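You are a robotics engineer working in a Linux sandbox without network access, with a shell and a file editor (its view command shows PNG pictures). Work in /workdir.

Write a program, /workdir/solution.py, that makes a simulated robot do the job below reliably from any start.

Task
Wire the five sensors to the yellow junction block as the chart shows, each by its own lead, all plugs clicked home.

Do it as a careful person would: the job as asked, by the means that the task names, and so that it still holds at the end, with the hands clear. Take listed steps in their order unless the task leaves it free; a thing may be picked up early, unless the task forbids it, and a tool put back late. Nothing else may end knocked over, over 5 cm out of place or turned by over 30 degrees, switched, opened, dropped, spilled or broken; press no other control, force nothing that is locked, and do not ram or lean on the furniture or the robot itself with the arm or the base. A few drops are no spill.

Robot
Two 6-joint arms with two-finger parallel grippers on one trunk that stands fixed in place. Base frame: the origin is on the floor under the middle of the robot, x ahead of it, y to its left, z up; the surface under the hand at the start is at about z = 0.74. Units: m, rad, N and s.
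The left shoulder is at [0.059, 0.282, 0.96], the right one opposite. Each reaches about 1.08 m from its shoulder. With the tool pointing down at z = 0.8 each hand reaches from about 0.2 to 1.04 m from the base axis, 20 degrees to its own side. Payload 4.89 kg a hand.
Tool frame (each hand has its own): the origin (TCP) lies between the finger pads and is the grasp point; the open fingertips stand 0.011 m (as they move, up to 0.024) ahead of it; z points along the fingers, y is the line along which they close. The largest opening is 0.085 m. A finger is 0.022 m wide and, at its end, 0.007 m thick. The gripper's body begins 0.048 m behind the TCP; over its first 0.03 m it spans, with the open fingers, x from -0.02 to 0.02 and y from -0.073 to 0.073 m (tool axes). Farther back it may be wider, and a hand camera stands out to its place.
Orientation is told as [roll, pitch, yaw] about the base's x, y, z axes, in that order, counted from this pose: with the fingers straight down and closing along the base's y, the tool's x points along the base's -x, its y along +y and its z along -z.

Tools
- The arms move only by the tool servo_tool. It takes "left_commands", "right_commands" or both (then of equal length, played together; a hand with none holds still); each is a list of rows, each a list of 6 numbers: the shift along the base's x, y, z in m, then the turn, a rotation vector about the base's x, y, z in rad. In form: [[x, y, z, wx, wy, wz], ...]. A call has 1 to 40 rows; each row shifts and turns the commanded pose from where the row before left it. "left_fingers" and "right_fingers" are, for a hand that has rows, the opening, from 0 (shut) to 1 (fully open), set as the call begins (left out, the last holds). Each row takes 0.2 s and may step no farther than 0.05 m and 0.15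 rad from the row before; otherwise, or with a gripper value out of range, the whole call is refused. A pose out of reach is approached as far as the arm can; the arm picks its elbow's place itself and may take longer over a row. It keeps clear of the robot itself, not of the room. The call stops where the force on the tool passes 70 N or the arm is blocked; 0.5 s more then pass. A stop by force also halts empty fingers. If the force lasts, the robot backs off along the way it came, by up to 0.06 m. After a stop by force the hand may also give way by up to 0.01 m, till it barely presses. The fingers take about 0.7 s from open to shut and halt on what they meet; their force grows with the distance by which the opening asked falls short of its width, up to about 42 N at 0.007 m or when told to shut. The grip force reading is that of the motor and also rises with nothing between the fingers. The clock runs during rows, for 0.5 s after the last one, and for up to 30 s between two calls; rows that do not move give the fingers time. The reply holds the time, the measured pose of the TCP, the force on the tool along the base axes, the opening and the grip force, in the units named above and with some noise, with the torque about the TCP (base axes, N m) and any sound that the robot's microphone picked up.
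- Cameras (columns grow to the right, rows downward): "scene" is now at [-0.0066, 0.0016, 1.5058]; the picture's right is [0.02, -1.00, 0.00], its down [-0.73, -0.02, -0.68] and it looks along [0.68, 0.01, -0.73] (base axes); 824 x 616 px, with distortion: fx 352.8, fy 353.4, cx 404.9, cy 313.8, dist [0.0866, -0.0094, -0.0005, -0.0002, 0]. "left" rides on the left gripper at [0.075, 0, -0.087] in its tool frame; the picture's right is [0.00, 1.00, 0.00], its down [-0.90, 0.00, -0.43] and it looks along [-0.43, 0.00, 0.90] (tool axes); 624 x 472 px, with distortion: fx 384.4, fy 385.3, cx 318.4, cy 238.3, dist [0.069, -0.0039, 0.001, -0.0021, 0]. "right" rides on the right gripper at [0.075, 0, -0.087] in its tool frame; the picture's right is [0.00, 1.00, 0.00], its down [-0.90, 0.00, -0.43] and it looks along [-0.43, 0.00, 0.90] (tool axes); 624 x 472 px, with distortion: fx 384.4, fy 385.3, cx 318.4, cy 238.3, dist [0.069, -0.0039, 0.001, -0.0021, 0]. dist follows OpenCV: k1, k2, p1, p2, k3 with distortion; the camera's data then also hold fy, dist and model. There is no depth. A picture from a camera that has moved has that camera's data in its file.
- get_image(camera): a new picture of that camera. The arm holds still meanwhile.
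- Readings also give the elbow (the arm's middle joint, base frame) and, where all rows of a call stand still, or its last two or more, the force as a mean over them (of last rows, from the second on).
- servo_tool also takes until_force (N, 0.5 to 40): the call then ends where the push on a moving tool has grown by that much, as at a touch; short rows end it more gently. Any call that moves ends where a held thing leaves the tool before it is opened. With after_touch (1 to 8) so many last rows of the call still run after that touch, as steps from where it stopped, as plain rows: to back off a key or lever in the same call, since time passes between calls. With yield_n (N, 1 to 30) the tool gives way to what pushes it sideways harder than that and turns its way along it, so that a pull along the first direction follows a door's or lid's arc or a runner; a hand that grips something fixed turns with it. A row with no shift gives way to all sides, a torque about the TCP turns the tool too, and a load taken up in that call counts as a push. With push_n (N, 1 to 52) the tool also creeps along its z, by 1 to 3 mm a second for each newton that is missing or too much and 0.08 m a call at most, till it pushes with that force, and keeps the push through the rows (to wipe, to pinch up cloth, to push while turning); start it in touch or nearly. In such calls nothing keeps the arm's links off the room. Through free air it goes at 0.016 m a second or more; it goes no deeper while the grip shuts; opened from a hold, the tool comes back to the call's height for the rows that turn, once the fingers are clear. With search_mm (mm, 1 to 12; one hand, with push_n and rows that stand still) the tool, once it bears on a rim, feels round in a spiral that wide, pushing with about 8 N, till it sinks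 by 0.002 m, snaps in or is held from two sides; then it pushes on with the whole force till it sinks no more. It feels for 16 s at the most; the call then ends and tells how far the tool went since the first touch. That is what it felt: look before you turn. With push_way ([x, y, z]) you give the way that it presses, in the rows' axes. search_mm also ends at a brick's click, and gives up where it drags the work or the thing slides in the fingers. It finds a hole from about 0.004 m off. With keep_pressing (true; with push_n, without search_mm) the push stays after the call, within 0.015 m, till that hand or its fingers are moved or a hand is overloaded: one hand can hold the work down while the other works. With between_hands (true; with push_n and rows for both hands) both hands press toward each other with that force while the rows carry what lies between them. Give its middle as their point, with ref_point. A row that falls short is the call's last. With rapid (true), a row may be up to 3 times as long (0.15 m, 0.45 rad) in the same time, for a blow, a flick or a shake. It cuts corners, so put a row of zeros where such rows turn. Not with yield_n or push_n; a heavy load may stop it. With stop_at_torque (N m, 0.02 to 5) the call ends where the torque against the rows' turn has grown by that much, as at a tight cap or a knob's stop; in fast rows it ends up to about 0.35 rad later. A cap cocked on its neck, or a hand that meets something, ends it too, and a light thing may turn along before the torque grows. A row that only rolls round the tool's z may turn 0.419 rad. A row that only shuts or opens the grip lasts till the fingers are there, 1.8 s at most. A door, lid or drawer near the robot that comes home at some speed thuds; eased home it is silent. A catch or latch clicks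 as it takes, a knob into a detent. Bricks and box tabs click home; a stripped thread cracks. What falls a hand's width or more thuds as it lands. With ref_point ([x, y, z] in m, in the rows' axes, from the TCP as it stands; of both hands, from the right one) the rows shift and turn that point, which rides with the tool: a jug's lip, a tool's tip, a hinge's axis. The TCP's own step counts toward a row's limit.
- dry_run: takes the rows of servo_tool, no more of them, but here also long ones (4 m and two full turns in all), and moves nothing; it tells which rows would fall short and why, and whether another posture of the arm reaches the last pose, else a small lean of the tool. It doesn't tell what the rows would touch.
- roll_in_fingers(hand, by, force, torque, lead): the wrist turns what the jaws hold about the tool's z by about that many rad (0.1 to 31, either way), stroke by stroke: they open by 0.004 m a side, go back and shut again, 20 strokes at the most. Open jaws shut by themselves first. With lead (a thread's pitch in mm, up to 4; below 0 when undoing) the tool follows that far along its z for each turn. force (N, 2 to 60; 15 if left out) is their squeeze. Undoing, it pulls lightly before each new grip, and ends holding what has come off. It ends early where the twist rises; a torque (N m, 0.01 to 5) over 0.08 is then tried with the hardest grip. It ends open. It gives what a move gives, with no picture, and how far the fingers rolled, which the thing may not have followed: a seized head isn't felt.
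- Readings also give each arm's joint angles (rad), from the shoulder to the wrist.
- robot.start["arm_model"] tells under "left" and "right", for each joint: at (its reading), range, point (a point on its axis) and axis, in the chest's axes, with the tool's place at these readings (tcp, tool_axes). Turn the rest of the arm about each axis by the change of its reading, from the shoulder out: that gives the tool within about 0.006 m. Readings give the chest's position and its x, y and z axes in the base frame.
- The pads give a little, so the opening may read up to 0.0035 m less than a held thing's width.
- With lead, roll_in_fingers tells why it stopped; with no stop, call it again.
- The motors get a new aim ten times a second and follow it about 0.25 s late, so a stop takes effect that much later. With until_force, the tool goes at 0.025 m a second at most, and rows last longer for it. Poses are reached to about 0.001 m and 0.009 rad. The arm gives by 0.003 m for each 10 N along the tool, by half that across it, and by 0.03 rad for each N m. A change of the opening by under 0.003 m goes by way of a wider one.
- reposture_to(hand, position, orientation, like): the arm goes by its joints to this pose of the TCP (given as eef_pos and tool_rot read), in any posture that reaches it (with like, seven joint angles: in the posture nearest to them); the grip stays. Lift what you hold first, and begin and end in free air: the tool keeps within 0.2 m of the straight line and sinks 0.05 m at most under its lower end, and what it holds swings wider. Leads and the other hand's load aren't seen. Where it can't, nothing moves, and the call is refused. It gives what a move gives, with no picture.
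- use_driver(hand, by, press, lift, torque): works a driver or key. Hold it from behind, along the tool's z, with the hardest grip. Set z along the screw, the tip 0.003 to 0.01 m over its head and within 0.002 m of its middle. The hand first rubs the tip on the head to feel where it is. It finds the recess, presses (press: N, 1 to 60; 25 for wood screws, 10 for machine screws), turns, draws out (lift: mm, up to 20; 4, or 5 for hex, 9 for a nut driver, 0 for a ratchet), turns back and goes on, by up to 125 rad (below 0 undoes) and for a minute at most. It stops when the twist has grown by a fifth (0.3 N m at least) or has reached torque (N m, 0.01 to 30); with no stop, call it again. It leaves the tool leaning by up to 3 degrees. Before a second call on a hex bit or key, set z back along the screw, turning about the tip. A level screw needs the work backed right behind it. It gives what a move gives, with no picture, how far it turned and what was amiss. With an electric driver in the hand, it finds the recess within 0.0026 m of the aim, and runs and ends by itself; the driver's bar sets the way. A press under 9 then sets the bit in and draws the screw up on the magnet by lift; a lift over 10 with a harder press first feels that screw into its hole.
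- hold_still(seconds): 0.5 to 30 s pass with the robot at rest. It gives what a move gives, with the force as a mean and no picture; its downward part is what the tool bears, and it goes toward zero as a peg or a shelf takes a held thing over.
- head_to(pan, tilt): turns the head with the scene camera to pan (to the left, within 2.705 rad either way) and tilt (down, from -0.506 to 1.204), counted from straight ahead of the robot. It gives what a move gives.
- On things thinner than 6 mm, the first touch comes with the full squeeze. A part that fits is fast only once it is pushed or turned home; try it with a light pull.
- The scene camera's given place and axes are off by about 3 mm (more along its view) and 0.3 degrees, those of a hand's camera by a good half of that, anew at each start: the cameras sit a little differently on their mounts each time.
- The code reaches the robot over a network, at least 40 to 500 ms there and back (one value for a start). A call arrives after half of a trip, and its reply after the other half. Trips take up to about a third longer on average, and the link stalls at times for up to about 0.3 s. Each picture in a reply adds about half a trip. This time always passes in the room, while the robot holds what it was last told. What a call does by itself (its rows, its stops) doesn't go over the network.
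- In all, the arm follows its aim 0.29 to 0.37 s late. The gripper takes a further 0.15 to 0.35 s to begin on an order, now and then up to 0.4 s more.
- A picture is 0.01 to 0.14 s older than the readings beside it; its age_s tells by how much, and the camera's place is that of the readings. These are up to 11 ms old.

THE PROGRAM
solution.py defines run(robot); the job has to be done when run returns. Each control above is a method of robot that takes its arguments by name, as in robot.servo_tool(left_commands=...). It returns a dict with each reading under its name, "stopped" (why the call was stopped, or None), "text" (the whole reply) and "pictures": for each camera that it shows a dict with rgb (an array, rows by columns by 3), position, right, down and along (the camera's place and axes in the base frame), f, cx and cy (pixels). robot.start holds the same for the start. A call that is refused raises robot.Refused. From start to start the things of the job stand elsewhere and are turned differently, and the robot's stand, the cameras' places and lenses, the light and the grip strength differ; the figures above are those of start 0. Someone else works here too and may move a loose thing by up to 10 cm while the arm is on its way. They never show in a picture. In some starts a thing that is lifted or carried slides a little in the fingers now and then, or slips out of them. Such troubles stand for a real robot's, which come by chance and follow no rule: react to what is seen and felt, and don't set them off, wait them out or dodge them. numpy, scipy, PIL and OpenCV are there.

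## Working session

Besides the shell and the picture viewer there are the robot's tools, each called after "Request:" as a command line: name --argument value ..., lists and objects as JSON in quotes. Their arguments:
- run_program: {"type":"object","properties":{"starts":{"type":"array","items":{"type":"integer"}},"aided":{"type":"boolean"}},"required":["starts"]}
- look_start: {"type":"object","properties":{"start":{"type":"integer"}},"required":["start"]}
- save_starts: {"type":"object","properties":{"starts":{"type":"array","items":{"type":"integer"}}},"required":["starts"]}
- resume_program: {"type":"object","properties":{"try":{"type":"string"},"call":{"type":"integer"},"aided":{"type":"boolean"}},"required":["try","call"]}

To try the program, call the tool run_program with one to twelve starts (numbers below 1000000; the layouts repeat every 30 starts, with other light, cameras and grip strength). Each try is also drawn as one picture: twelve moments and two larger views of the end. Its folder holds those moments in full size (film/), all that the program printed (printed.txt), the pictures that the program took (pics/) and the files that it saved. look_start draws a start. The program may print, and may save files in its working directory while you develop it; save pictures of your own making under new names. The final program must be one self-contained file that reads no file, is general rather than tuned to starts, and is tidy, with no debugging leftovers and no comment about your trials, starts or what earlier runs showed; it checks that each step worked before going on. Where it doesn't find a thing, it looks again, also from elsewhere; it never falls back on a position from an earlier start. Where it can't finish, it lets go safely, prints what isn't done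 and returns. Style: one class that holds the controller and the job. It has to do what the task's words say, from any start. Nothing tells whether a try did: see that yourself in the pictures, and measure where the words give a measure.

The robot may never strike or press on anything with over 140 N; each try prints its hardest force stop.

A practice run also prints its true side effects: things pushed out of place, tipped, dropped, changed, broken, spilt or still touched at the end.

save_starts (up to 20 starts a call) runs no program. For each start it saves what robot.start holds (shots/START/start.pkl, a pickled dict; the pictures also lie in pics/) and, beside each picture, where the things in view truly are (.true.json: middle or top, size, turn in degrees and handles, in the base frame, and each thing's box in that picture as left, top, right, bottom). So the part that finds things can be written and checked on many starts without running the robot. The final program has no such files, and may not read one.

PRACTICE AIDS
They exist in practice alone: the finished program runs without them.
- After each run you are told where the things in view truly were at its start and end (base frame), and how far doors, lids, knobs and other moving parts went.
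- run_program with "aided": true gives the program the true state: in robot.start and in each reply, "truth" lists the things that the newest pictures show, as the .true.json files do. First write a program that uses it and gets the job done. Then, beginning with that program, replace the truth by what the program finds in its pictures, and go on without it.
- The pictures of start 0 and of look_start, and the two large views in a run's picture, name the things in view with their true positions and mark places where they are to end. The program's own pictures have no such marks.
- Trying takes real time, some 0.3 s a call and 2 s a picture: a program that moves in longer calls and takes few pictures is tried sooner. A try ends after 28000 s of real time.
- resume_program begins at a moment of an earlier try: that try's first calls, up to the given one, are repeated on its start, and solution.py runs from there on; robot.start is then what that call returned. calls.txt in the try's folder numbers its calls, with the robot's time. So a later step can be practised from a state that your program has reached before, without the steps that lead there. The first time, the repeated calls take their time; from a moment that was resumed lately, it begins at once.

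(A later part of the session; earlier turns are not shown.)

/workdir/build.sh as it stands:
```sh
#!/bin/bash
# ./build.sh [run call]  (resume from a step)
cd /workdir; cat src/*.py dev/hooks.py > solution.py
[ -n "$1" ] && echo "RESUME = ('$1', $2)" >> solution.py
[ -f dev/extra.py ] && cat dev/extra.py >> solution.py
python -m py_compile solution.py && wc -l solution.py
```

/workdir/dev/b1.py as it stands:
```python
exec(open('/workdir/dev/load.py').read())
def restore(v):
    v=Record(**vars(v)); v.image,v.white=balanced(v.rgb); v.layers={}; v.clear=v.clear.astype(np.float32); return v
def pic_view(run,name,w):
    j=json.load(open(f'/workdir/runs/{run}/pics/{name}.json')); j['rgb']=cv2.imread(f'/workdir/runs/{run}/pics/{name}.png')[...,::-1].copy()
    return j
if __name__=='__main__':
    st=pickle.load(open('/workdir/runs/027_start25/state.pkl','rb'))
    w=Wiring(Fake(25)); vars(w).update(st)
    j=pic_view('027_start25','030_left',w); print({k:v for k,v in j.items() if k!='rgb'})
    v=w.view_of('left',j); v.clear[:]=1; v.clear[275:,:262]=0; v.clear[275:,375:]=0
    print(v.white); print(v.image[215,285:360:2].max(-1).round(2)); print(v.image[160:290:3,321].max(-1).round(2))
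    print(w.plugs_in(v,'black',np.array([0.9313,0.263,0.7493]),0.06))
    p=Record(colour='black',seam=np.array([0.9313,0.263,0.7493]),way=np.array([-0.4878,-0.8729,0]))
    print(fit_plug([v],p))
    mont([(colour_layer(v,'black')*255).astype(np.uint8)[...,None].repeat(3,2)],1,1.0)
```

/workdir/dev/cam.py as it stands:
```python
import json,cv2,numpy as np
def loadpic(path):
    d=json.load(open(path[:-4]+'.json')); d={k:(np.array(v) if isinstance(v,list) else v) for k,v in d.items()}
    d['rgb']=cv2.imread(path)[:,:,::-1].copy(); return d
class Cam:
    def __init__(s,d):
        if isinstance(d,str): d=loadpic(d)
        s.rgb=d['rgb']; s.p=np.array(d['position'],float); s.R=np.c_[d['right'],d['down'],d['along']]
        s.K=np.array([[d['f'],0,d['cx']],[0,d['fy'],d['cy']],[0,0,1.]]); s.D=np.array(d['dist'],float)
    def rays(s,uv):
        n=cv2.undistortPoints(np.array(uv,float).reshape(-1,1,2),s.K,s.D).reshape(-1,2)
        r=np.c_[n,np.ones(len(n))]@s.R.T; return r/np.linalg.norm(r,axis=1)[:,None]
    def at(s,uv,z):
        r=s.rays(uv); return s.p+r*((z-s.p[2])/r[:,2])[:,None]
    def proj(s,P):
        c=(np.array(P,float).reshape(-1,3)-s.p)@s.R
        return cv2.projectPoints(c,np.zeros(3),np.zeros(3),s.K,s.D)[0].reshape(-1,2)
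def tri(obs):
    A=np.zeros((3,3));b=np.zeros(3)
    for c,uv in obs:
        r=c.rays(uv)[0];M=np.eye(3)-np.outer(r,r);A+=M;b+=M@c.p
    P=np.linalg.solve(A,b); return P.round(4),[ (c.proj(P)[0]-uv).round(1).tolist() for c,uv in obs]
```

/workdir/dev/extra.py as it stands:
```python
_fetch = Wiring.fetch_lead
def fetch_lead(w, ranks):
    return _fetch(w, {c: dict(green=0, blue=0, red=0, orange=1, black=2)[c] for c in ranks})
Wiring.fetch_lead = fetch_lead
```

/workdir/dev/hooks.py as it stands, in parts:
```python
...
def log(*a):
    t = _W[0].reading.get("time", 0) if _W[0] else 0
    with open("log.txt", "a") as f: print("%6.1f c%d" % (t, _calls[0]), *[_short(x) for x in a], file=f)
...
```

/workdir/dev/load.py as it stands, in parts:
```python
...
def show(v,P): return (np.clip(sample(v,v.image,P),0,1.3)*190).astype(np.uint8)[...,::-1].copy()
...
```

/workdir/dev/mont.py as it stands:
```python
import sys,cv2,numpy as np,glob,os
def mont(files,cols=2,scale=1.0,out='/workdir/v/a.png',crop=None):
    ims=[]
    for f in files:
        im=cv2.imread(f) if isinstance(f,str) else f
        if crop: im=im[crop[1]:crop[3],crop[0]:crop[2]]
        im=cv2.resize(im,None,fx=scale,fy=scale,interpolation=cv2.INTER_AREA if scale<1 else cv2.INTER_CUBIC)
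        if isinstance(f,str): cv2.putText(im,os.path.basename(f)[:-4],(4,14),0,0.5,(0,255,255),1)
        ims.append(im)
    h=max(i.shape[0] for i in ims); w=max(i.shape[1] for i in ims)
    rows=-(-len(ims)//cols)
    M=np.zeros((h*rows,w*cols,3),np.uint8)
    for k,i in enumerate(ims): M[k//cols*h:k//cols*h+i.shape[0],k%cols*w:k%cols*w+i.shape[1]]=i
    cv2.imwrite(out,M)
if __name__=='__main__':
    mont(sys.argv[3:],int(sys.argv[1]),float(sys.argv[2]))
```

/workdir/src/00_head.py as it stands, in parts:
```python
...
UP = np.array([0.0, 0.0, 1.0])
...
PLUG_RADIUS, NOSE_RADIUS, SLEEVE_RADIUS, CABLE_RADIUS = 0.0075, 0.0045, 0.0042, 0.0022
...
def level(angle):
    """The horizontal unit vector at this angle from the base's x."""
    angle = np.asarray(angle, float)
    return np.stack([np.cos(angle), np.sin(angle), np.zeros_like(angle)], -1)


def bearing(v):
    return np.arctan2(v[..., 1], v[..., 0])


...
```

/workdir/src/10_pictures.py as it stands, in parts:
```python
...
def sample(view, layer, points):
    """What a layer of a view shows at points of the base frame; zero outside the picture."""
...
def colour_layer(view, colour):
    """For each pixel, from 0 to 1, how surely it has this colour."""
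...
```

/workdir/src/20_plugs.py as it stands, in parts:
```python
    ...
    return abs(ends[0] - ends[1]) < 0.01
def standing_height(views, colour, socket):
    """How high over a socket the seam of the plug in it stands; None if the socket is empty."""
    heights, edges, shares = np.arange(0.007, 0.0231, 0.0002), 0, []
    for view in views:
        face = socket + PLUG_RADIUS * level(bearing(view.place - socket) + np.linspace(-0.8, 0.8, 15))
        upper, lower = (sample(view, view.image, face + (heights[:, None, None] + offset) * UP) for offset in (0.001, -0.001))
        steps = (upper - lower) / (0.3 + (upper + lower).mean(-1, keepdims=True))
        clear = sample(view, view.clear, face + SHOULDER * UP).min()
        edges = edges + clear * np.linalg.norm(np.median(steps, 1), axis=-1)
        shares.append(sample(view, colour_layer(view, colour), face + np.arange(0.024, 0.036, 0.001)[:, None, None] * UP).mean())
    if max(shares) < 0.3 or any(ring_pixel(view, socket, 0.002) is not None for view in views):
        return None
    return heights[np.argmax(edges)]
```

```bash
cd /workdir; rm dev/extra.py; ./build.sh; grep -nE "face|stroke|touch|push|searched|TROUBLE|STEP|leaning|held over" runs/028_start45/log.txt | sed -E 's/ +/ /g' | cut -c1-150 | awk -F: '$1>90' | head -150; cat dev/over.py
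```

```text
1597 solution.py
92: 609.8 c210 STEP red ['left', 'right'] False
93: 609.8 c210 leaning right ('sensor', 4) -1.0 0.0111 0.1102
94: 609.8 c210 leaning left ('port', 2) -2.0 0.0114 0.1521
95: 625.7 c217 held over [-0. 0.3 0.4] tilt 0.3 1 width 0.0148
96: 630.3 c219 touch 0.0019 [ 0.6 -1.2 -0.4]
97: 648.0 c220 searched False 0.0093 [-1. 1.7 9.2]
98: 655.3 c224 push True 0.0124 [-1.8 -0.4 18.4] [-0.0005 -0.0017]
100: 671.2 c230 STEP red ['left'] True
101: 671.2 c230 leaning left ('port', 2) -2.0 0.0114 0.1521
102: 684.6 c236 held over [0.2 0.3 0.1] tilt 0.1 0 width 0.0145
103: 690.4 c238 touch 0.0053 [ 1.7 0.2 -2.4]
104: 695.5 c239 push True 0.0117 [0.3 3. 0.4] [0.0005 0.0001]
115: 778.3 c267 STEP blue ['right'] False
121: 826.3 c283 STEP blue ['right', 'left'] False
122: 826.3 c283 leaning right ('sensor', 3) 3.0 0.0066 0.0934
123: 826.3 c283 leaning left ('port', 1) 2.0 0.0116 0.1275
124: 841.2 c290 held over [0.8 0. 0.7] tilt 0.2 0 width 0.0147
125: 845.5 c292 touch -0.0037 [0.6 0.3 0.9]
126: 850.4 c293 searched False 0.0056 [0.9 0.6 2.2]
127: 855.0 c295 push False 0.0063 [-3.3 -1.5 20.5] [0.0001 0.0001]
128: 862.0 c299 TROUBLE the blue plug did not click home
129: 862.0 c299 STEP blue ['right', 'left'] False
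130: 862.0 c299 leaning right ('sensor', 3) 3.0 0.0066 0.0934
131: 862.0 c299 leaning left ('port', 1) 2.0 0.0116 0.1275
132: 867.6 c304 held over [-1.9 0. -4. ] tilt 0.3 7 width 0.0147
133: 873.3 c306 face 0.0052
135: 882.2 c311 touch 0.0058 [1. 0.3 1.2]
136: 886.4 c312 push False 0.0078 [0. 0. 2.4] [ 0.0004 -0.0018]
137: 892.0 c315 TROUBLE the blue plug did not click home
138: 892.0 c315 STEP blue ['right', 'left'] False
139: 892.0 c315 leaning right ('sensor', 3) 3.0 0.0066 0.0934
140: 892.0 c315 leaning left ('port', 1) 2.0 0.0116 0.1275
141: 897.6 c320 held over [-2.6 0. -5.3] tilt 0.3 11 width 0.0147
142: 902.8 c322 face -0.0005
143: 907.5 c324 stroke 0.051 True
144: 912.6 c326 stroke 0.051 True
145: 917.7 c328 stroke 0.051 True
146: 921.5 c330 stroke 0.018 True
147: 926.0 c332 stroke 0.051 True
148: 929.9 c334 stroke 0.018 True
150: 935.6 c337 touch 0.0078 [-0.1 -1.2 0.8]
151: 939.6 c338 push False 0.0102 [-1.3 -1.6 1.8] [ 0.0006 -0.0036]
152: 945.2 c341 TROUBLE the blue plug did not click home
153: 945.2 c341 STEP blue ['right', 'left'] False
154: 945.2 c341 leaning right ('sensor', 3) 3.0 0.0066 0.0934
155: 945.2 c341 leaning left ('port', 1) 2.0 0.0116 0.1275
156: 950.8 c346 held over [-3.9 -0.2 -6.7] tilt 0.3 14 width 0.0147
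157: 956.4 c348 face 0.005
159: 966.1 c353 touch 0.009 [-0.1 -0.2 1.4]
160: 970.0 c354 push False 0.0098 [ 0. -0.1 2.3] [ 0.0007 -0.0007]
161: 974.3 c356 TROUBLE the blue plug did not click home
162: 974.3 c356 STEP blue ['right', 'left'] False
163: 974.3 c356 leaning right ('sensor', 3) 3.0 0.0066 0.0934
164: 974.3 c356 leaning left ('port', 1) 2.0 0.0116 0.1275
165: 979.9 c361 held over [-4.5 0.1 -7.6] tilt 0.2 16 width 0.0147
166: 985.5 c363 face 0.0062
168: 994.8 c368 touch 0.0098 [-1.1 -0.1 3.5]
169: 998.8 c369 push False 0.0117 [-0.4 -0.4 2.3] [ 0.0015 -0.0021]
170:1003.1 c371 TROUBLE the blue plug did not click home
171:1003.1 c371 STEP blue ['right', 'left'] False
172:1003.1 c371 leaning right ('sensor', 3) 3.0 0.0066 0.0934
173:1003.1 c371 leaning left ('port', 1) 2.0 0.0116 0.1275
177:1035.9 c382 TROUBLE no clear way for the right hand
179:1044.1 c383 STEP blue ['left'] False
185:1091.8 c400 STEP blue ['left', 'right'] False
186:1091.8 c400 leaning right ('sensor', 3) 3.0 0.0028 0.0826
187:1091.8 c400 leaning left ('port', 1) 2.0 0.0116 0.1275
188:1106.1 c407 held over [ 0.3 -0.4 -0.4] tilt 0.1 2 width 0.0148
189:1111.8 c409 touch 0.0057 [0.3 0.2 0.2]
190:1115.6 c410 push False 0.0081 [-0.9 1.3 3.7] [0.0003 0.0006]
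191:1122.6 c414 TROUBLE the blue plug did not click home
192:1122.6 c414 STEP blue ['left', 'right'] False
193:1122.6 c414 leaning right ('sensor', 3) 3.0 0.0028 0.0826
194:1122.6 c414 leaning left ('port', 1) 2.0 0.0116 0.1275
195:1128.2 c419 held over [ 0.3 -0.4 0.4] tilt 0.2 2 width 0.0148
196:1133.3 c421 face 0.0005
197:1136.4 c423 stroke 0.015 True
198:1139.5 c425 stroke 0.015 True
199:1143.5 c427 stroke 0.039 True
200:1147.9 c429 stroke 0.039 True
201:1151.5 c431 stroke 0.039 False
202:1155.3 c433 stroke 0.039 True
204:1159.5 c436 touch 0.0015 [-1. 0.6 0.9]
205:1169.0 c437 searched False 0.0089 [ 0.6 -1.2 -1.3]
206:1172.7 c438 push False 0.0073 [-1.5 0.3 4.8] [0.0001 0.0005]
207:1179.6 c442 TROUBLE the blue plug did not click home
208:1179.6 c442 STEP blue ['left', 'right'] False
209:1179.6 c442 leaning right ('sensor', 3) 3.0 0.0028 0.0826
210:1179.6 c442 leaning left ('port', 1) 2.0 0.0116 0.1275
211:1185.2 c447 held over [-0.1 -0.1 0. ] tilt 0.3 1 width 0.0148
212:1189.4 c449 face -0.0059
214:1197.4 c454 touch -0.0029 [0.1 1.2 0.7]
215:1209.5 c455 searched False 0.0104 [-2.4 0. 2.4]
216:1214.4 c457 push False 0.01 [-0.8 1.3 3.3] [0.0002 0.001 ]
217:1218.7 c459 TROUBLE the blue plug did not click home
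218:1218.7 c459 STEP blue ['left', 'right'] False
219:1218.7 c459 leaning right ('sensor', 3) 3.0 0.0028 0.0826
220:1218.7 c459 leaning left ('port', 1) 2.0 0.0116 0.1275
221:1225.4 c465 held over [-1. 0.4 -0.9] tilt 0.3 2 width 0.0144
222:1230.2 c467 face -0.0022
223:1235.2 c469 stroke 0.063 True
224:1242.8 c471 stroke 0.063 True
225:1246.7 c473 stroke 0.015 True
226:1251.7 c475 stroke 0.063 True
227:1255.5 c477 stroke 0.015 True
228:1260.5 c479 stroke 0.063 True
230:1265.5 c482 touch -0.0013 [ 0.4 -0.6 1.2]
231:1283.9 c483 searched False 0.0093 [ 0.1 -1. 2.2]
232:1291.2 c487 push False 0.0095 [-4.1 1.5 21.8] [-0.0001 0.0006]
233:1298.2 c491 TROUBLE the blue plug did not click home
234:1298.2 c491 STEP blue ['left', 'right'] False
235:1298.2 c491 leaning right ('sensor', 3) 3.0 0.0028 0.0826
236:1298.2 c491 leaning left ('port', 1) 2.0 0.0116 0.1275
237:1304.9 c497 held over [-2.3 -0.7 -1.2] tilt 0.2 1 width 0.0144
238:1310.4 c499 face 0.0027
239:1313.5 c501 stroke 0.015 True
240:1316.6 c503 stroke 0.015 True
241:1321.8 c505 stroke 0.069 True
242:1327.9 c507 stroke 0.069 True
243:1333.9 c509 stroke 0.069 True
244:1340.0 c511 stroke 0.069 True
246:1345.4 c514 touch 0.0055 [-0.4 0.5 0.8]
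247:1349.6 c515 push False 0.0098 [0.8 1.3 3.3] [-0.0001 0.0001]
248:1355.2 c518 TROUBLE the blue plug did not click home
249:1355.2 c518 STEP blue ['left', 'right'] False
250:1355.2 c518 leaning right ('sensor', 3) 3.0 0.0028 0.0826
251:1355.2 c518 leaning left ('port', 1) 2.0 0.0116 0.1275
255:1388.3 c529 TROUBLE no clear way for the right hand
257:1396.7 c530 STEP blue ['left'] False
263:1445.0 c547 STEP blue ['left', 'right'] False
264:1445.0 c547 leaning right ('sensor', 3) 3.0 0.003 0.0819
265:1445.0 c547 leaning left ('port', 1) 2.0 0.0116 0.1275
266:1460.2 c554 held over [0.2 0.5 0.3] tilt 0.3 1 width 0.0148
267:1465.2 c556 touch 0.0016 [-0.7 -0.6 0.2]
268:1468.3 c557 searched False 0.0087 [-2.1 -0.9 1.4]
269:1476.5 c561 push False 0.0086 [-0.4 1.2 4.3] [ 0. -0.0007]
270:1480.8 c563 TROUBLE the blue plug did not click home
271:1480.8 c563 STEP blue ['left', 'right'] False
272:1480.8 c563 leaning right ('sensor', 3) 3.0 0.003 0.0819
273:1480.8 c563 leaning left ('port', 1) 2.0 0.0116 0.1275
274:1486.4 c568 held over [-0.7 -0.2 -0.2] tilt 0.3 0 width 0.0148
275:1491.8 c570 face 0.0011
276:1494.9 c572 stroke 0.015 True
277:1498.0 c574 stroke 0.015 True
278:1502.0 c576 stroke 0.039 True
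279:1506.4 c578 stroke 0.039 True
280:1511.0 c580 stroke 0.039 True
281:1515.5 c582 stroke 0.039 True
283:1520.7 c585 touch 0.0059 [-0.2 0.9 0. ]
284:1524.8 c586 push False 0.0084 [2.8 2.2 1.4] [-0.0003 0.0001]
import pickle,sys
from mont import mont
import cv2
ims=[]
for a in sys.argv[3:]:
    run,call=a.split(':')
    H=pickle.load(open(f'/workdir/runs/{run}/held.pkl','rb'))
    for h in H:
        if h['tag']!='grip' and (call=='all' or h['call']==int(call)):
            im=h['view'].rgb[...,::-1].copy(); cv2.putText(im,f"{run} c{h['call']} {h['hand']} {h['held'].colour}",(4,18),0,0.7,(0,255,255),2); ims.append(im)
mont(ims,int(sys.argv[1]),float(sys.argv[2]))
```

```bash
cd /workdir/dev; python -c "
import pickle
H=pickle.load(open('/workdir/runs/028_start45/held.pkl','rb'))
print([(h['call'],h['tag']) for h in H if h['call']>280])"; python over.py 4 0.75 028_start45:290 028_start45:304 028_start45:320 028_start45:335 028_start45:407 028_start45:434 028_start45:480 028_start45:512 028_start45:554 028_start45:583 028_start45:497 028_start45:465
```

```text
[(282, 'grip'), (290, 'over'), (304, 'over'), (309, 'swept'), (320, 'over'), (336, 'swept'), (346, 'over'), (351, 'swept'), (361, 'over'), (366, 'swept'), (399, 'grip'), (407, 'over'), (419, 'over'), (435, 'swept'), (447, 'over'), (452, 'swept'), (465, 'over'), (481, 'swept'), (497, 'over'), (513, 'swept'), (546, 'grip'), (554, 'over'), (568, 'over'), (584, 'swept'), (592, 'over'), (597, 'swept'), (608, 'over'), (624, 'swept'), (634, 'over'), (650, 'swept'), (689, 'grip'), (697, 'over'), (706, 'over'), (722, 'swept'), (737, 'over'), (753, 'swept'), (764, 'over'), (780, 'swept'), (794, 'over'), (799, 'swept')]
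```

View /workdir/v/a.png

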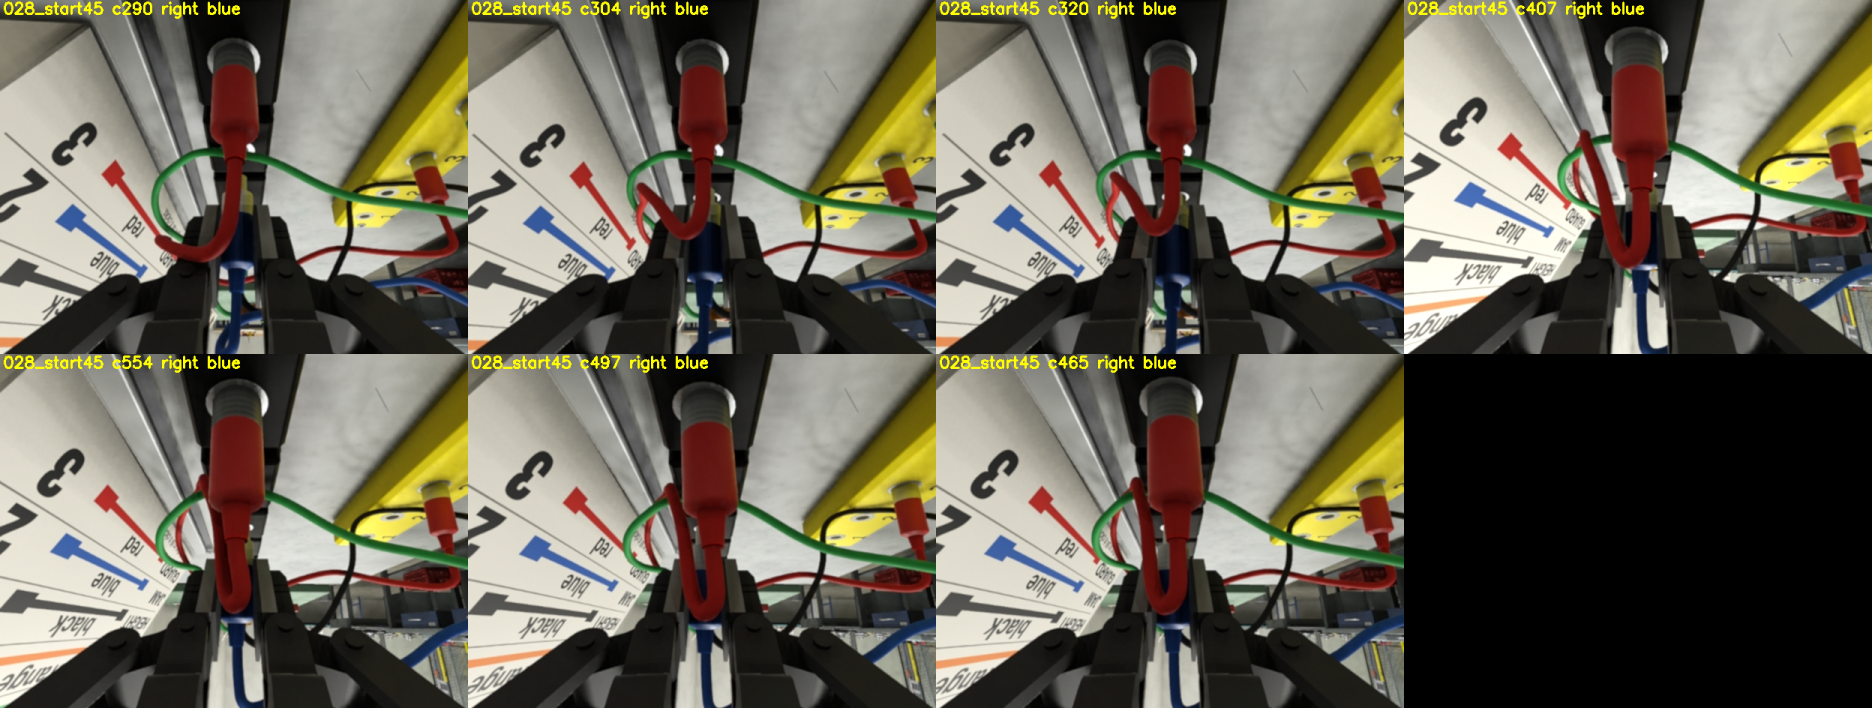

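```bash
cd /workdir; cat > dev/blocked.py <<'EOF'
import sys,glob,re,collections
tot=collections.Counter(); bad=collections.Counter()
for run in sys.argv[1:]:
  for d in sorted(glob.glob(f'/workdir/runs/{run}_start*')):
    out=[];seq={}
    for l in open(d+'/log.txt'):
        m=re.search(r"STEP (\w+) \[(.*)\] (\w+)",l)
        if m: cur=(m[1],'P' if m[3]=='True' else 'S')
        m=re.search(r"held over \[(.*)\] tilt",l)
        if m: err=max(abs(float(x)) for x in m[1].split())
        m=re.search(r" push (\w+) ",l)
        if m:
            if cur not in seq: seq[cur]='' if err<1.6 else f'(slid {err})'
            seq[cur]+='+' if m[1]=='True' else '-'
    for k,v in seq.items(): tot[k]+=1; bad[k]+='-' in v
    print(d.split('/')[-1],' '.join(k[0][:3]+k[1]+v for k,v in seq.items() if k[1]=='S' or v!='+'))
print({k:(bad[k],tot[k]) for k in sorted(tot)})
EOF
python dev/blocked.py 026 027 028; cat dev/seats.py
```

```text
026_start1 redS+ blaS(slid 1.8)+ greS+ oraS(slid 1.7)+ bluS(slid 1.7)---+
026_start31 redS+ blaS(slid 2.5)+
026_start37 greS+ redS+ blaS+ oraS+ bluS+
026_start39 greS+ blaS+ redS+ bluS+ oraS+
026_start9 redS+ blaS(slid 2.5)+
027_start1 redS+ blaS(slid 1.6)+ oraS(slid 1.7)+ bluS(slid 1.7)+ bluP(slid 1.6)+ greS-+
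027_start12 greS(slid 1.6)+ blaS+ blaP(slid 2.8)+ oraS+ bluS(slid 1.6)+ redS+
027_start14 blaS(slid 2.2)+ oraS+ bluS+ redS+ greS+
027_start15 blaS(slid 1.6)+ oraS+ bluS+ greS+
027_start16 blaS+ bluS+ oraS--+ greS+ redS+
027_start19 blaS+ oraS+ bluS+ greS(slid 4.1)-+ redS+
027_start20 blaS(slid 1.7)+ oraS+ bluS+ redS+ greS+
027_start21 greS+ blaS+ bluS-----------
027_start22 blaS(slid 1.7)+ oraS+ oraP(slid 1.7)+ bluS+ bluP(slid 2.1)+ greS+ redS+
027_start25 redS+ redP(slid 2.1)+ greS(slid 1.9)+ blaS(slid 2.6)+ oraS+ bluS+
027_start26 blaS+ blaP(slid 2.0)+ oraS+ bluS+ greS+ redS+
027_start9 blaS(slid 2.8)+ oraS+ bluS+ redS+ redP(slid 2.2)+ greS(slid 1.8)+ greP(slid 1.7)+
028_start13 redS(slid 2.6)+ greS+ bluS+ oraS+ blaS-+
028_start15 greS+ blaS+ redS+ bluS+ oraS(slid 1.6)+
028_start17 greS+ redS+ bluS-+ oraS+ blaS+
028_start18 blaS+ redS+ greS+ oraS-+ bluS+
028_start21 redS+ greS+ bluS--+ oraS+ blaS+
028_start23 greS+ blaS+ blaP(slid 1.7)+ redS+ oraS+ oraP--+ bluS+ bluP(slid 2.1)-+
028_start24 greS+ redS+ oraS+ bluS-------+ blaS+
028_start25 blaS+ redS+ redP(slid 2.2)+ greS(slid 2.4)+ greP(slid 1.8)+ oraS+ bluS-----+
028_start27 blaS+ redS+ greS+ bluS+ oraS+
028_start28 blaS+ blaP(slid 1.7)+ redS(slid 1.8)+ redP(slid 2.1)+ greS(slid 1.8)+ oraS+ bluS(slid 1.7)+
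028_start29 redS+ blaS+ greS+ bluS+ oraS+
028_start45 greS+ blaS+ redS+ bluS--------------------
{('black', 'P'): (0, 27), ('black', 'S'): (1, 29), ('blue', 'P'): (1, 25), ('blue', 'S'): (7, 27), ('green', 'P'): (0, 27), ('green', 'S'): (2, 27), ('orange', 'P'): (1, 25), ('orange', 'S'): (2, 25), ('red', 'P'): (0, 27), ('red', 'S'): (0, 27)}
import pickle,cv2,sys
from mont import mont
ims=[]
for a in sys.argv[3:]:
    run,ks,vs=a.split(':')
    S=pickle.load(open(f'/workdir/runs/{run}/seats.pkl','rb'))
    for k in ks:
        if int(k)<len(S):
            for v in vs:
                im=cv2.rotate(S[int(k)]['views'][int(v)].rgb[...,::-1].copy(),cv2.ROTATE_180)[40:400,60:560].copy(); cv2.putText(im,f"{run[4:]} {k}",(4,18),0,0.7,(0,255,255),2); ims.append(im)
mont(ims,int(sys.argv[1]),float(sys.argv[2]))
```

```bash
cd /workdir/dev; python seats.py 4 0.9 028_start45:012:1 028_start45:2:2 028_start24:012:1 028_start24:4:1 028_start15:0124:1 028_start17:0124:1
```

```text
(no output)
```

View /workdir/v/a.png

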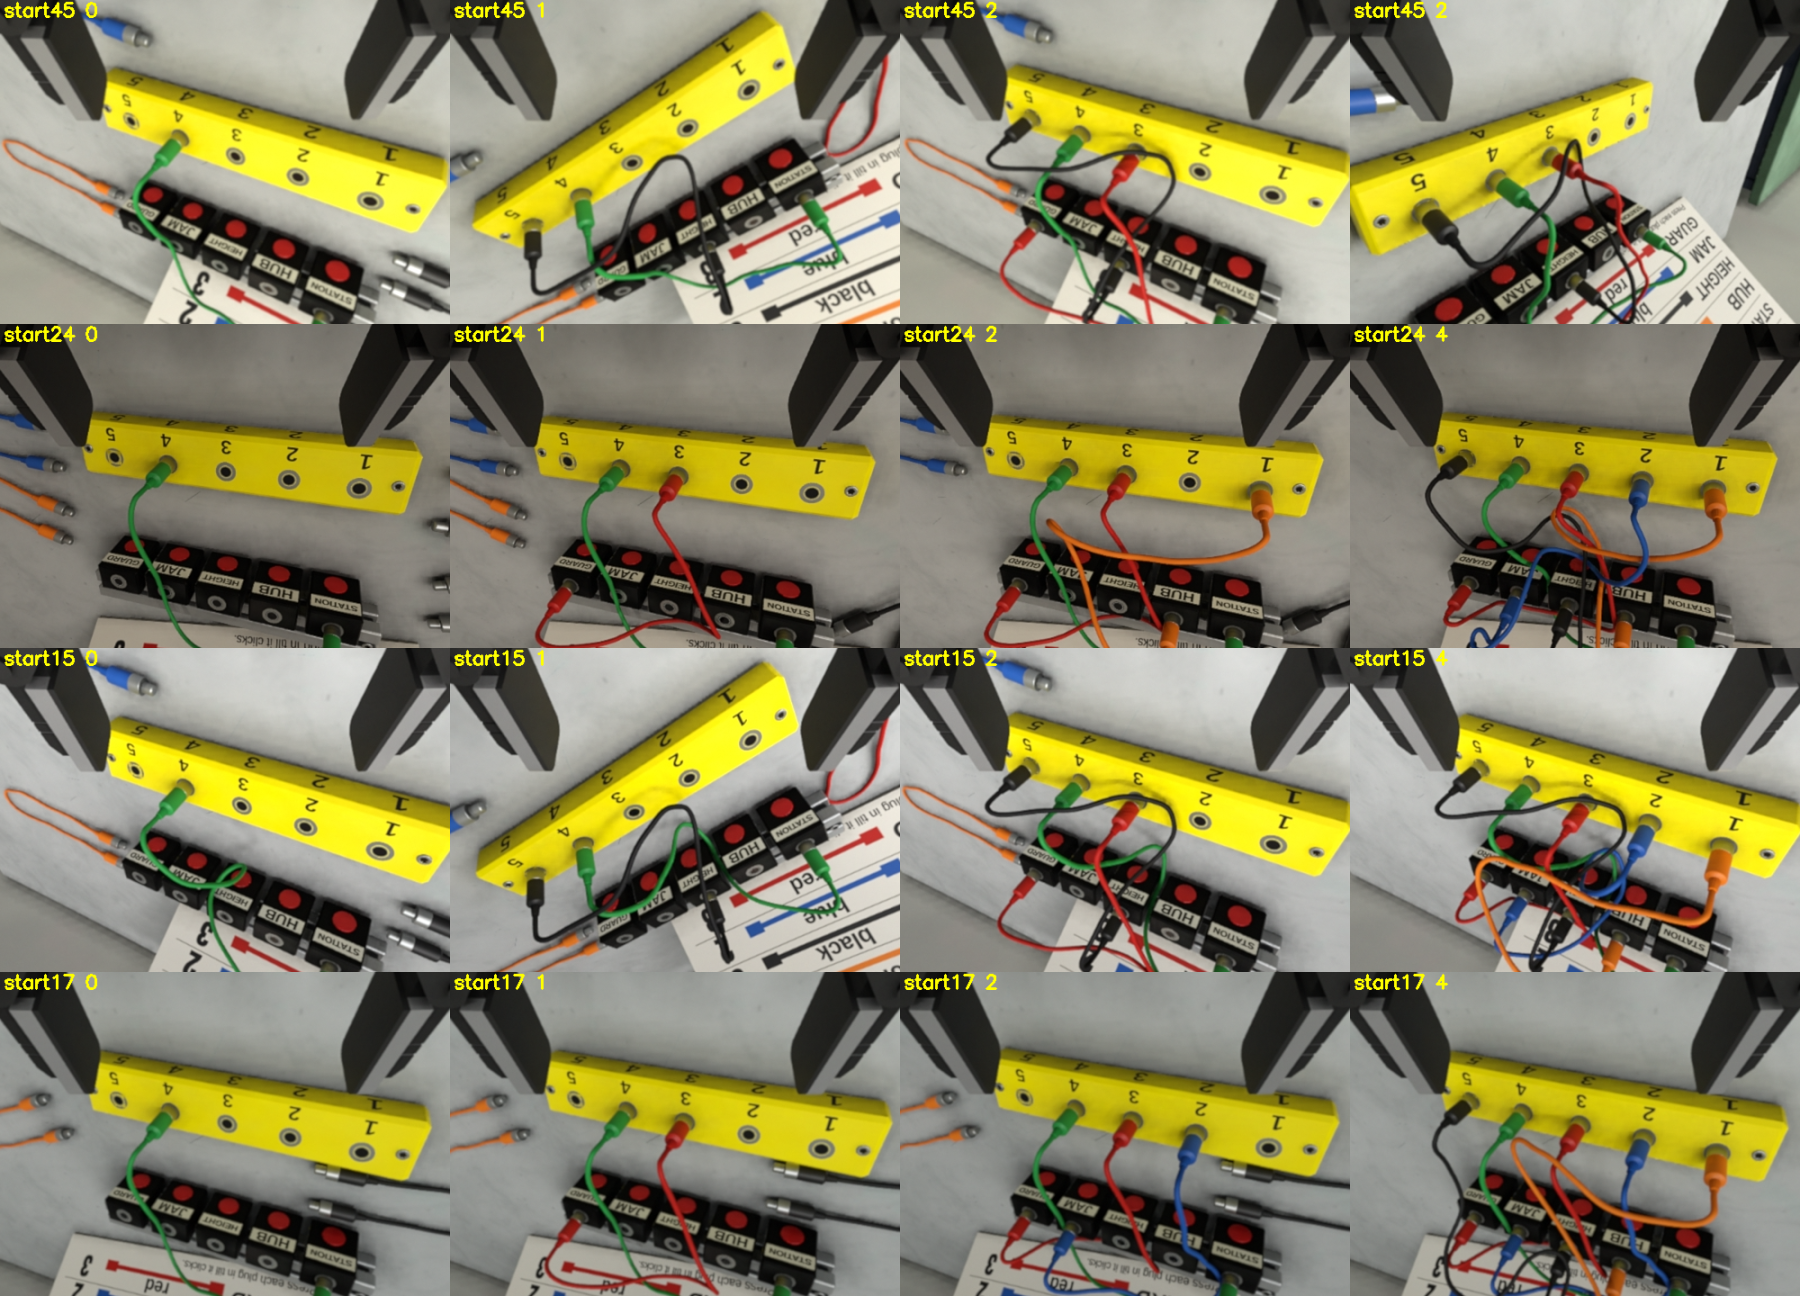

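```bash
cd /workdir/dev; cat s2.py; cat load.py; python - <<'EOF'
import pickle,glob
for d in sorted(glob.glob('/workdir/runs/028_start*')):
    S=pickle.load(open(d+'/seats.pkl','rb'))
    print(d[-7:],len(S),sorted(round(t['centre'][2],4) for t in S[-1]['truth']))
print(S[-1]['truth'][0])
EOF
```

```text
exec(open('/workdir/dev/b1.py').read().split("if __name__")[0])
import collections
wiring={("sensor",a):c for c,a,b in (("green",0,3),("orange",1,0),("black",2,4),("blue",3,1),("red",4,2))}
wiring.update({("port",b):c for c,a,b in (("green",0,3),("orange",1,0),("black",2,4),("blue",3,1),("red",4,2))})
D=collections.defaultdict(list); E=collections.defaultdict(list)
for run in sorted(glob.glob('/workdir/runs/'+sys.argv[1]+'_*')):
    try: S=pickle.load(open(run+'/seats.pkl','rb'))
    except Exception: continue
    for s in S:
        V=[restore(v) for v in s['views']]
        for key,c in wiring.items():
            h=standing_height(V,c,s['sockets'][key])
            if key in s['plugged']: D[key,c].append(-99 if h is None else (h-SHOULDER)*1e3)
            else: E[key,c].append(h is None)
        if s is S[0]:
            for key in wiring:
                if key not in s['plugged']: E['asblack',key[0]].append(standing_height(V,'black',s['sockets'][key]) is None)
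for k in sorted(D): print(k,len(D[k]),np.sort(D[k]).round(1)[[0,1,len(D[k])//2,-3,-2,-1]],'empty found',sum(E[k]),len(E[k]))
for k in ('sensor','port'): print(k,sum(E['asblack',k]),len(E['asblack',k]))
print([ (np.degrees(np.arccos(-v.axes[2,2])).round(),np.degrees(bearing(v.axes[:,2])).round()) for v in V])
import glob,pickle,json,sys,time,numpy as np
def log(*a): print(*a)
src=''.join(open(f).read() for f in sorted(glob.glob('/workdir/src/*.py')))
exec(compile(src,'sol','exec'),globals())
class Fake:
    def __init__(s,n): s.start=pickle.load(open(f'/workdir/shots/{n}/start.pkl','rb'))
from mont import mont
from cam import loadpic
np.set_printoptions(suppress=True,linewidth=200)
def show(v,P): return (np.clip(sample(v,v.image,P),0,1.3)*190).astype(np.uint8)[...,::-1].copy()
def survey(n):
    V,c,a,_=pickle.load(open(f'/workdir/runs/009_start{n}/views.pkl','rb'))
    w=Wiring(Fake(n)); w.sockets,w.mount,w.table,w.centre,w.axes,w.solids=pickle.load(open(f'/workdir/runs/009_start{n}/w.pkl','rb'))
    for v in V[1:]: w.place_view(v,w.mount[v.camera]); v.layers={}
    return w,V
start13 5 [0.789, 0.789, 0.789, 0.789, 0.789, 0.819, 0.819, 0.819, 0.819, 0.819]
start15 5 [0.789, 0.789, 0.789, 0.789, 0.789, 0.819, 0.819, 0.819, 0.819, 0.819]
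start17 5 [0.789, 0.789, 0.789, 0.789, 0.789, 0.819, 0.819, 0.819, 0.819, 0.819]
start18 5 [0.789, 0.789, 0.789, 0.789, 0.789, 0.819, 0.819, 0.819, 0.819, 0.819]
start21 5 [0.789, 0.789, 0.789, 0.789, 0.789, 0.819, 0.819, 0.819, 0.819, 0.819]
start23 5 [0.789, 0.789, 0.789, 0.789, 0.789, 0.819, 0.819, 0.819, 0.819, 0.819]
start24 5 [0.789, 0.789, 0.789, 0.789, 0.789, 0.819, 0.819, 0.819, 0.819, 0.819]
start25 5 [0.789, 0.789, 0.789, 0.789, 0.789, 0.819, 0.819, 0.819, 0.819, 0.82]
start27 5 [0.789, 0.789, 0.789, 0.789, 0.789, 0.819, 0.819, 0.819, 0.819, 0.819]
start28 5 [0.789, 0.789, 0.789, 0.789, 0.789, 0.819, 0.819, 0.819, 0.819, 0.819]
start29 5 [0.789, 0.789, 0.789, 0.789, 0.789, 0.819, 0.819, 0.819, 0.819, 0.819]
start45 3 [0.747, 0.747, 0.747, 0.747, 0.789, 0.789, 0.789, 0.819, 0.819, 0.819]
{'name': 'green plug', 'centre': [0.717, -0.106, 0.789], 'size': [0.015, 0.015, 0.055], 'yaw': 20.0, 'tilt': 2, 'foot_top_z': [0.761, 0.817]}
```

```bash
cd /workdir/dev; python - <<'EOF'
import pickle,glob
S=pickle.load(open('/workdir/runs/028_start25/seats.pkl','rb'))
for s in S: print(s['call'],[(t['name'][:3],t['centre'][2],t['tilt'],t['foot_top_z']) for t in s['truth'] if t['centre'][2]>0.8])
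EOF
grep -n -A8 "STEP orange \['.*', '.*'\] False" ../runs/028_start25/log.txt | cut -c1-160 | head -20; grep -c . ../runs/028_start25/calls.txt; grep -i "pop" ../runs/028_*/calls.txt | head; tail -3 ../runs/028_start25/calls.txt | cut -c1-300; head -12 b1.py
```

```text
107 [('bla', 0.819, 1, [0.791, 0.846])]
177 [('bla', 0.819, 0, [0.791, 0.846]), ('red', 0.819, 0, [0.791, 0.846])]
242 [('gre', 0.819, 1, [0.791, 0.846]), ('bla', 0.819, 0, [0.791, 0.846]), ('red', 0.819, 0, [0.791, 0.846])]
317 [('gre', 0.819, 0, [0.791, 0.846]), ('ora', 0.82, 2, [0.792, 0.848]), ('bla', 0.819, 0, [0.791, 0.846]), ('red', 0.819, 0, [0.791, 0.846])]
573 [('gre', 0.819, 1, [0.791, 0.846]), ('ora', 0.82, 1, [0.792, 0.848]), ('bla', 0.819, 1, [0.791, 0.846]), ('blu', 0.819, 3, [0.791, 0.847]), ('red', 0.819, 1, [0.791, 0.847])]
115: 752.8 c274 STEP orange ['right', 'left'] False
116- 752.8 c274   leaning left ('sensor', 1) -2.0 0.0099 0.0473
117- 752.8 c274   leaning right ('port', 0) -2.0 0.0111 0.139
118- 766.9 c281   held over [1.2 0.1 1.3] tilt 0.5 1 width 0.0146
119- 771.0 c283   touch 0.0029 [-0.4 -0.9  0.1]
120- 778.4 c284   searched True 0.0114 [ 1.2 -0.5 -4.5]
121- 778.4 c284   push True 0.0114 [ 1.2 -0.5 -4.5] [-0.0006  0.0002]
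122- 796.2 c291   back None 0.2 True [-0.2  0.2 -0.3] [0.03, -0.01, 0.01]
123- 796.2 c291 STEP orange ['right'] True
574
572 1511.0 s servo_tool
573 1511.2 s get_image
574 1517.1 s servo_tool
exec(open('/workdir/dev/load.py').read())
def restore(v):
    v=Record(**vars(v)); v.image,v.white=balanced(v.rgb); v.layers={}; v.clear=v.clear.astype(np.float32); return v
def pic_view(run,name,w):
    j=json.load(open(f'/workdir/runs/{run}/pics/{name}.json')); j['rgb']=cv2.imread(f'/workdir/runs/{run}/pics/{name}.png')[...,::-1].copy()
    return j
if __name__=='__main__':
    st=pickle.load(open('/workdir/runs/027_start25/state.pkl','rb'))
    w=Wiring(Fake(25)); vars(w).update(st)
    j=pic_view('027_start25','030_left',w); print({k:v for k,v in j.items() if k!='rgb'})
    v=w.view_of('left',j); v.clear[:]=1; v.clear[275:,:262]=0; v.clear[275:,375:]=0
    print(v.white); print(v.image[215,285:360:2].max(-1).round(2)); print(v.image[160:290:3,321].max(-1).round(2))
```

```bash
cd /workdir; python - <<'EOF'
import re
p='src/20_plugs.py'; s=open(p).read()
i=s.index('def standing_height')
s=s[:i]+'''

def standing_height(views, colour, socket):
    """How high over a socket the seam of a plug of this colour stands; None if no view shows one there."""
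    heights, span = np.arange(0.002, 0.034, 0.00025), 20
    best, found = 0.45, None
    for view in views:
        face = socket + PLUG_RADIUS * level(bearing(view.place - socket) + np.linspace(-0.7, 0.7, 9))
        points = face + heights[:, None, None] * UP
        shown = sample(view, colour_layer(view, colour), points).mean(1)
        if colour == "black":
            shown = np.maximum(1 - sample(view, view.image, points).mean((1, 2)) / 0.7, 0) / 0.6
        means = np.convolve(shown, np.ones(span) / span, "valid")
        steps = (means[span:] - means[:-span]) * sample(view, view.clear, points).min()
        if steps.max() > best:
            best, found = steps.max(), heights[span + steps.argmax()]
    return found
'''
open(p,'w').write(s)
EOF
cd dev; cat > s4.py <<'EOF'
exec(open('/workdir/dev/b1.py').read().split("if __name__")[0])
# unrolled strips of the final inspection
rows=[]
for run in sorted(glob.glob('/workdir/runs/'+sys.argv[1]+'_*')):
    S=pickle.load(open(run+'/seats.pkl','rb')); s=S[-1]
    V=[restore(v) for v in s['views']]; row=[]
    for key in s['sockets']:
        for v in V:
            so=s['sockets'][key]
            face=so+PLUG_RADIUS*level(bearing(v.place-so)+np.linspace(-1.2,1.2,50))
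            im=show(v,face+np.arange(0.036,-0.004,-0.0005)[:,None,None]*UP); im[48,:6]=(255,255,0)
            row.append(im)
        row.append(np.zeros((80,8,3),np.uint8))
    rows.append(np.hstack(row))
cv2.imwrite('/workdir/v/a.png',cv2.resize(np.vstack(rows),None,fx=1.2,fy=1.2))
EOF
python s4.py 028; python s2.py 028
```

```text
(('port', 0), 'orange') 20 [-1.2 -1.  -0.2  0.8  1.   1.3] empty found 38 38
(('port', 1), 'blue') 21 [-0.2  0.8  1.3  2.8  5.   9.5] empty found 37 37
(('port', 2), 'red') 46 [-99.  -99.    1.5  16.8  17.   17. ] empty found 12 12
(('port', 3), 'green') 46 [-0.2 -0.2  1.3  2.8  3.3  3.5] empty found 12 12
(('port', 4), 'black') 38 [-0.7 -0.7  0.3  1.   1.   1.3] empty found 0 20
(('sensor', 0), 'green') 46 [-1.7 -1.2  0.   1.   1.5  1.8] empty found 12 12
(('sensor', 1), 'orange') 20 [-4.  -2.5 -1.7 -0.2 -0.2 14.3] empty found 38 38
(('sensor', 2), 'black') 38 [-99.  -99.    0.3   8.8   9.5  15.3] empty found 17 20
(('sensor', 3), 'blue') 21 [-1.  -1.   0.   1.   1.   1.3] empty found 37 37
(('sensor', 4), 'red') 46 [-2.7 -2.5 -0.7  0.8  0.8  1. ] empty found 12 12
sensor 36 48
port 10 48
[(np.float64(52.0), np.float64(-47.0)), (np.float64(50.0), np.float64(-25.0)), (np.float64(52.0), np.float64(47.0))]
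```

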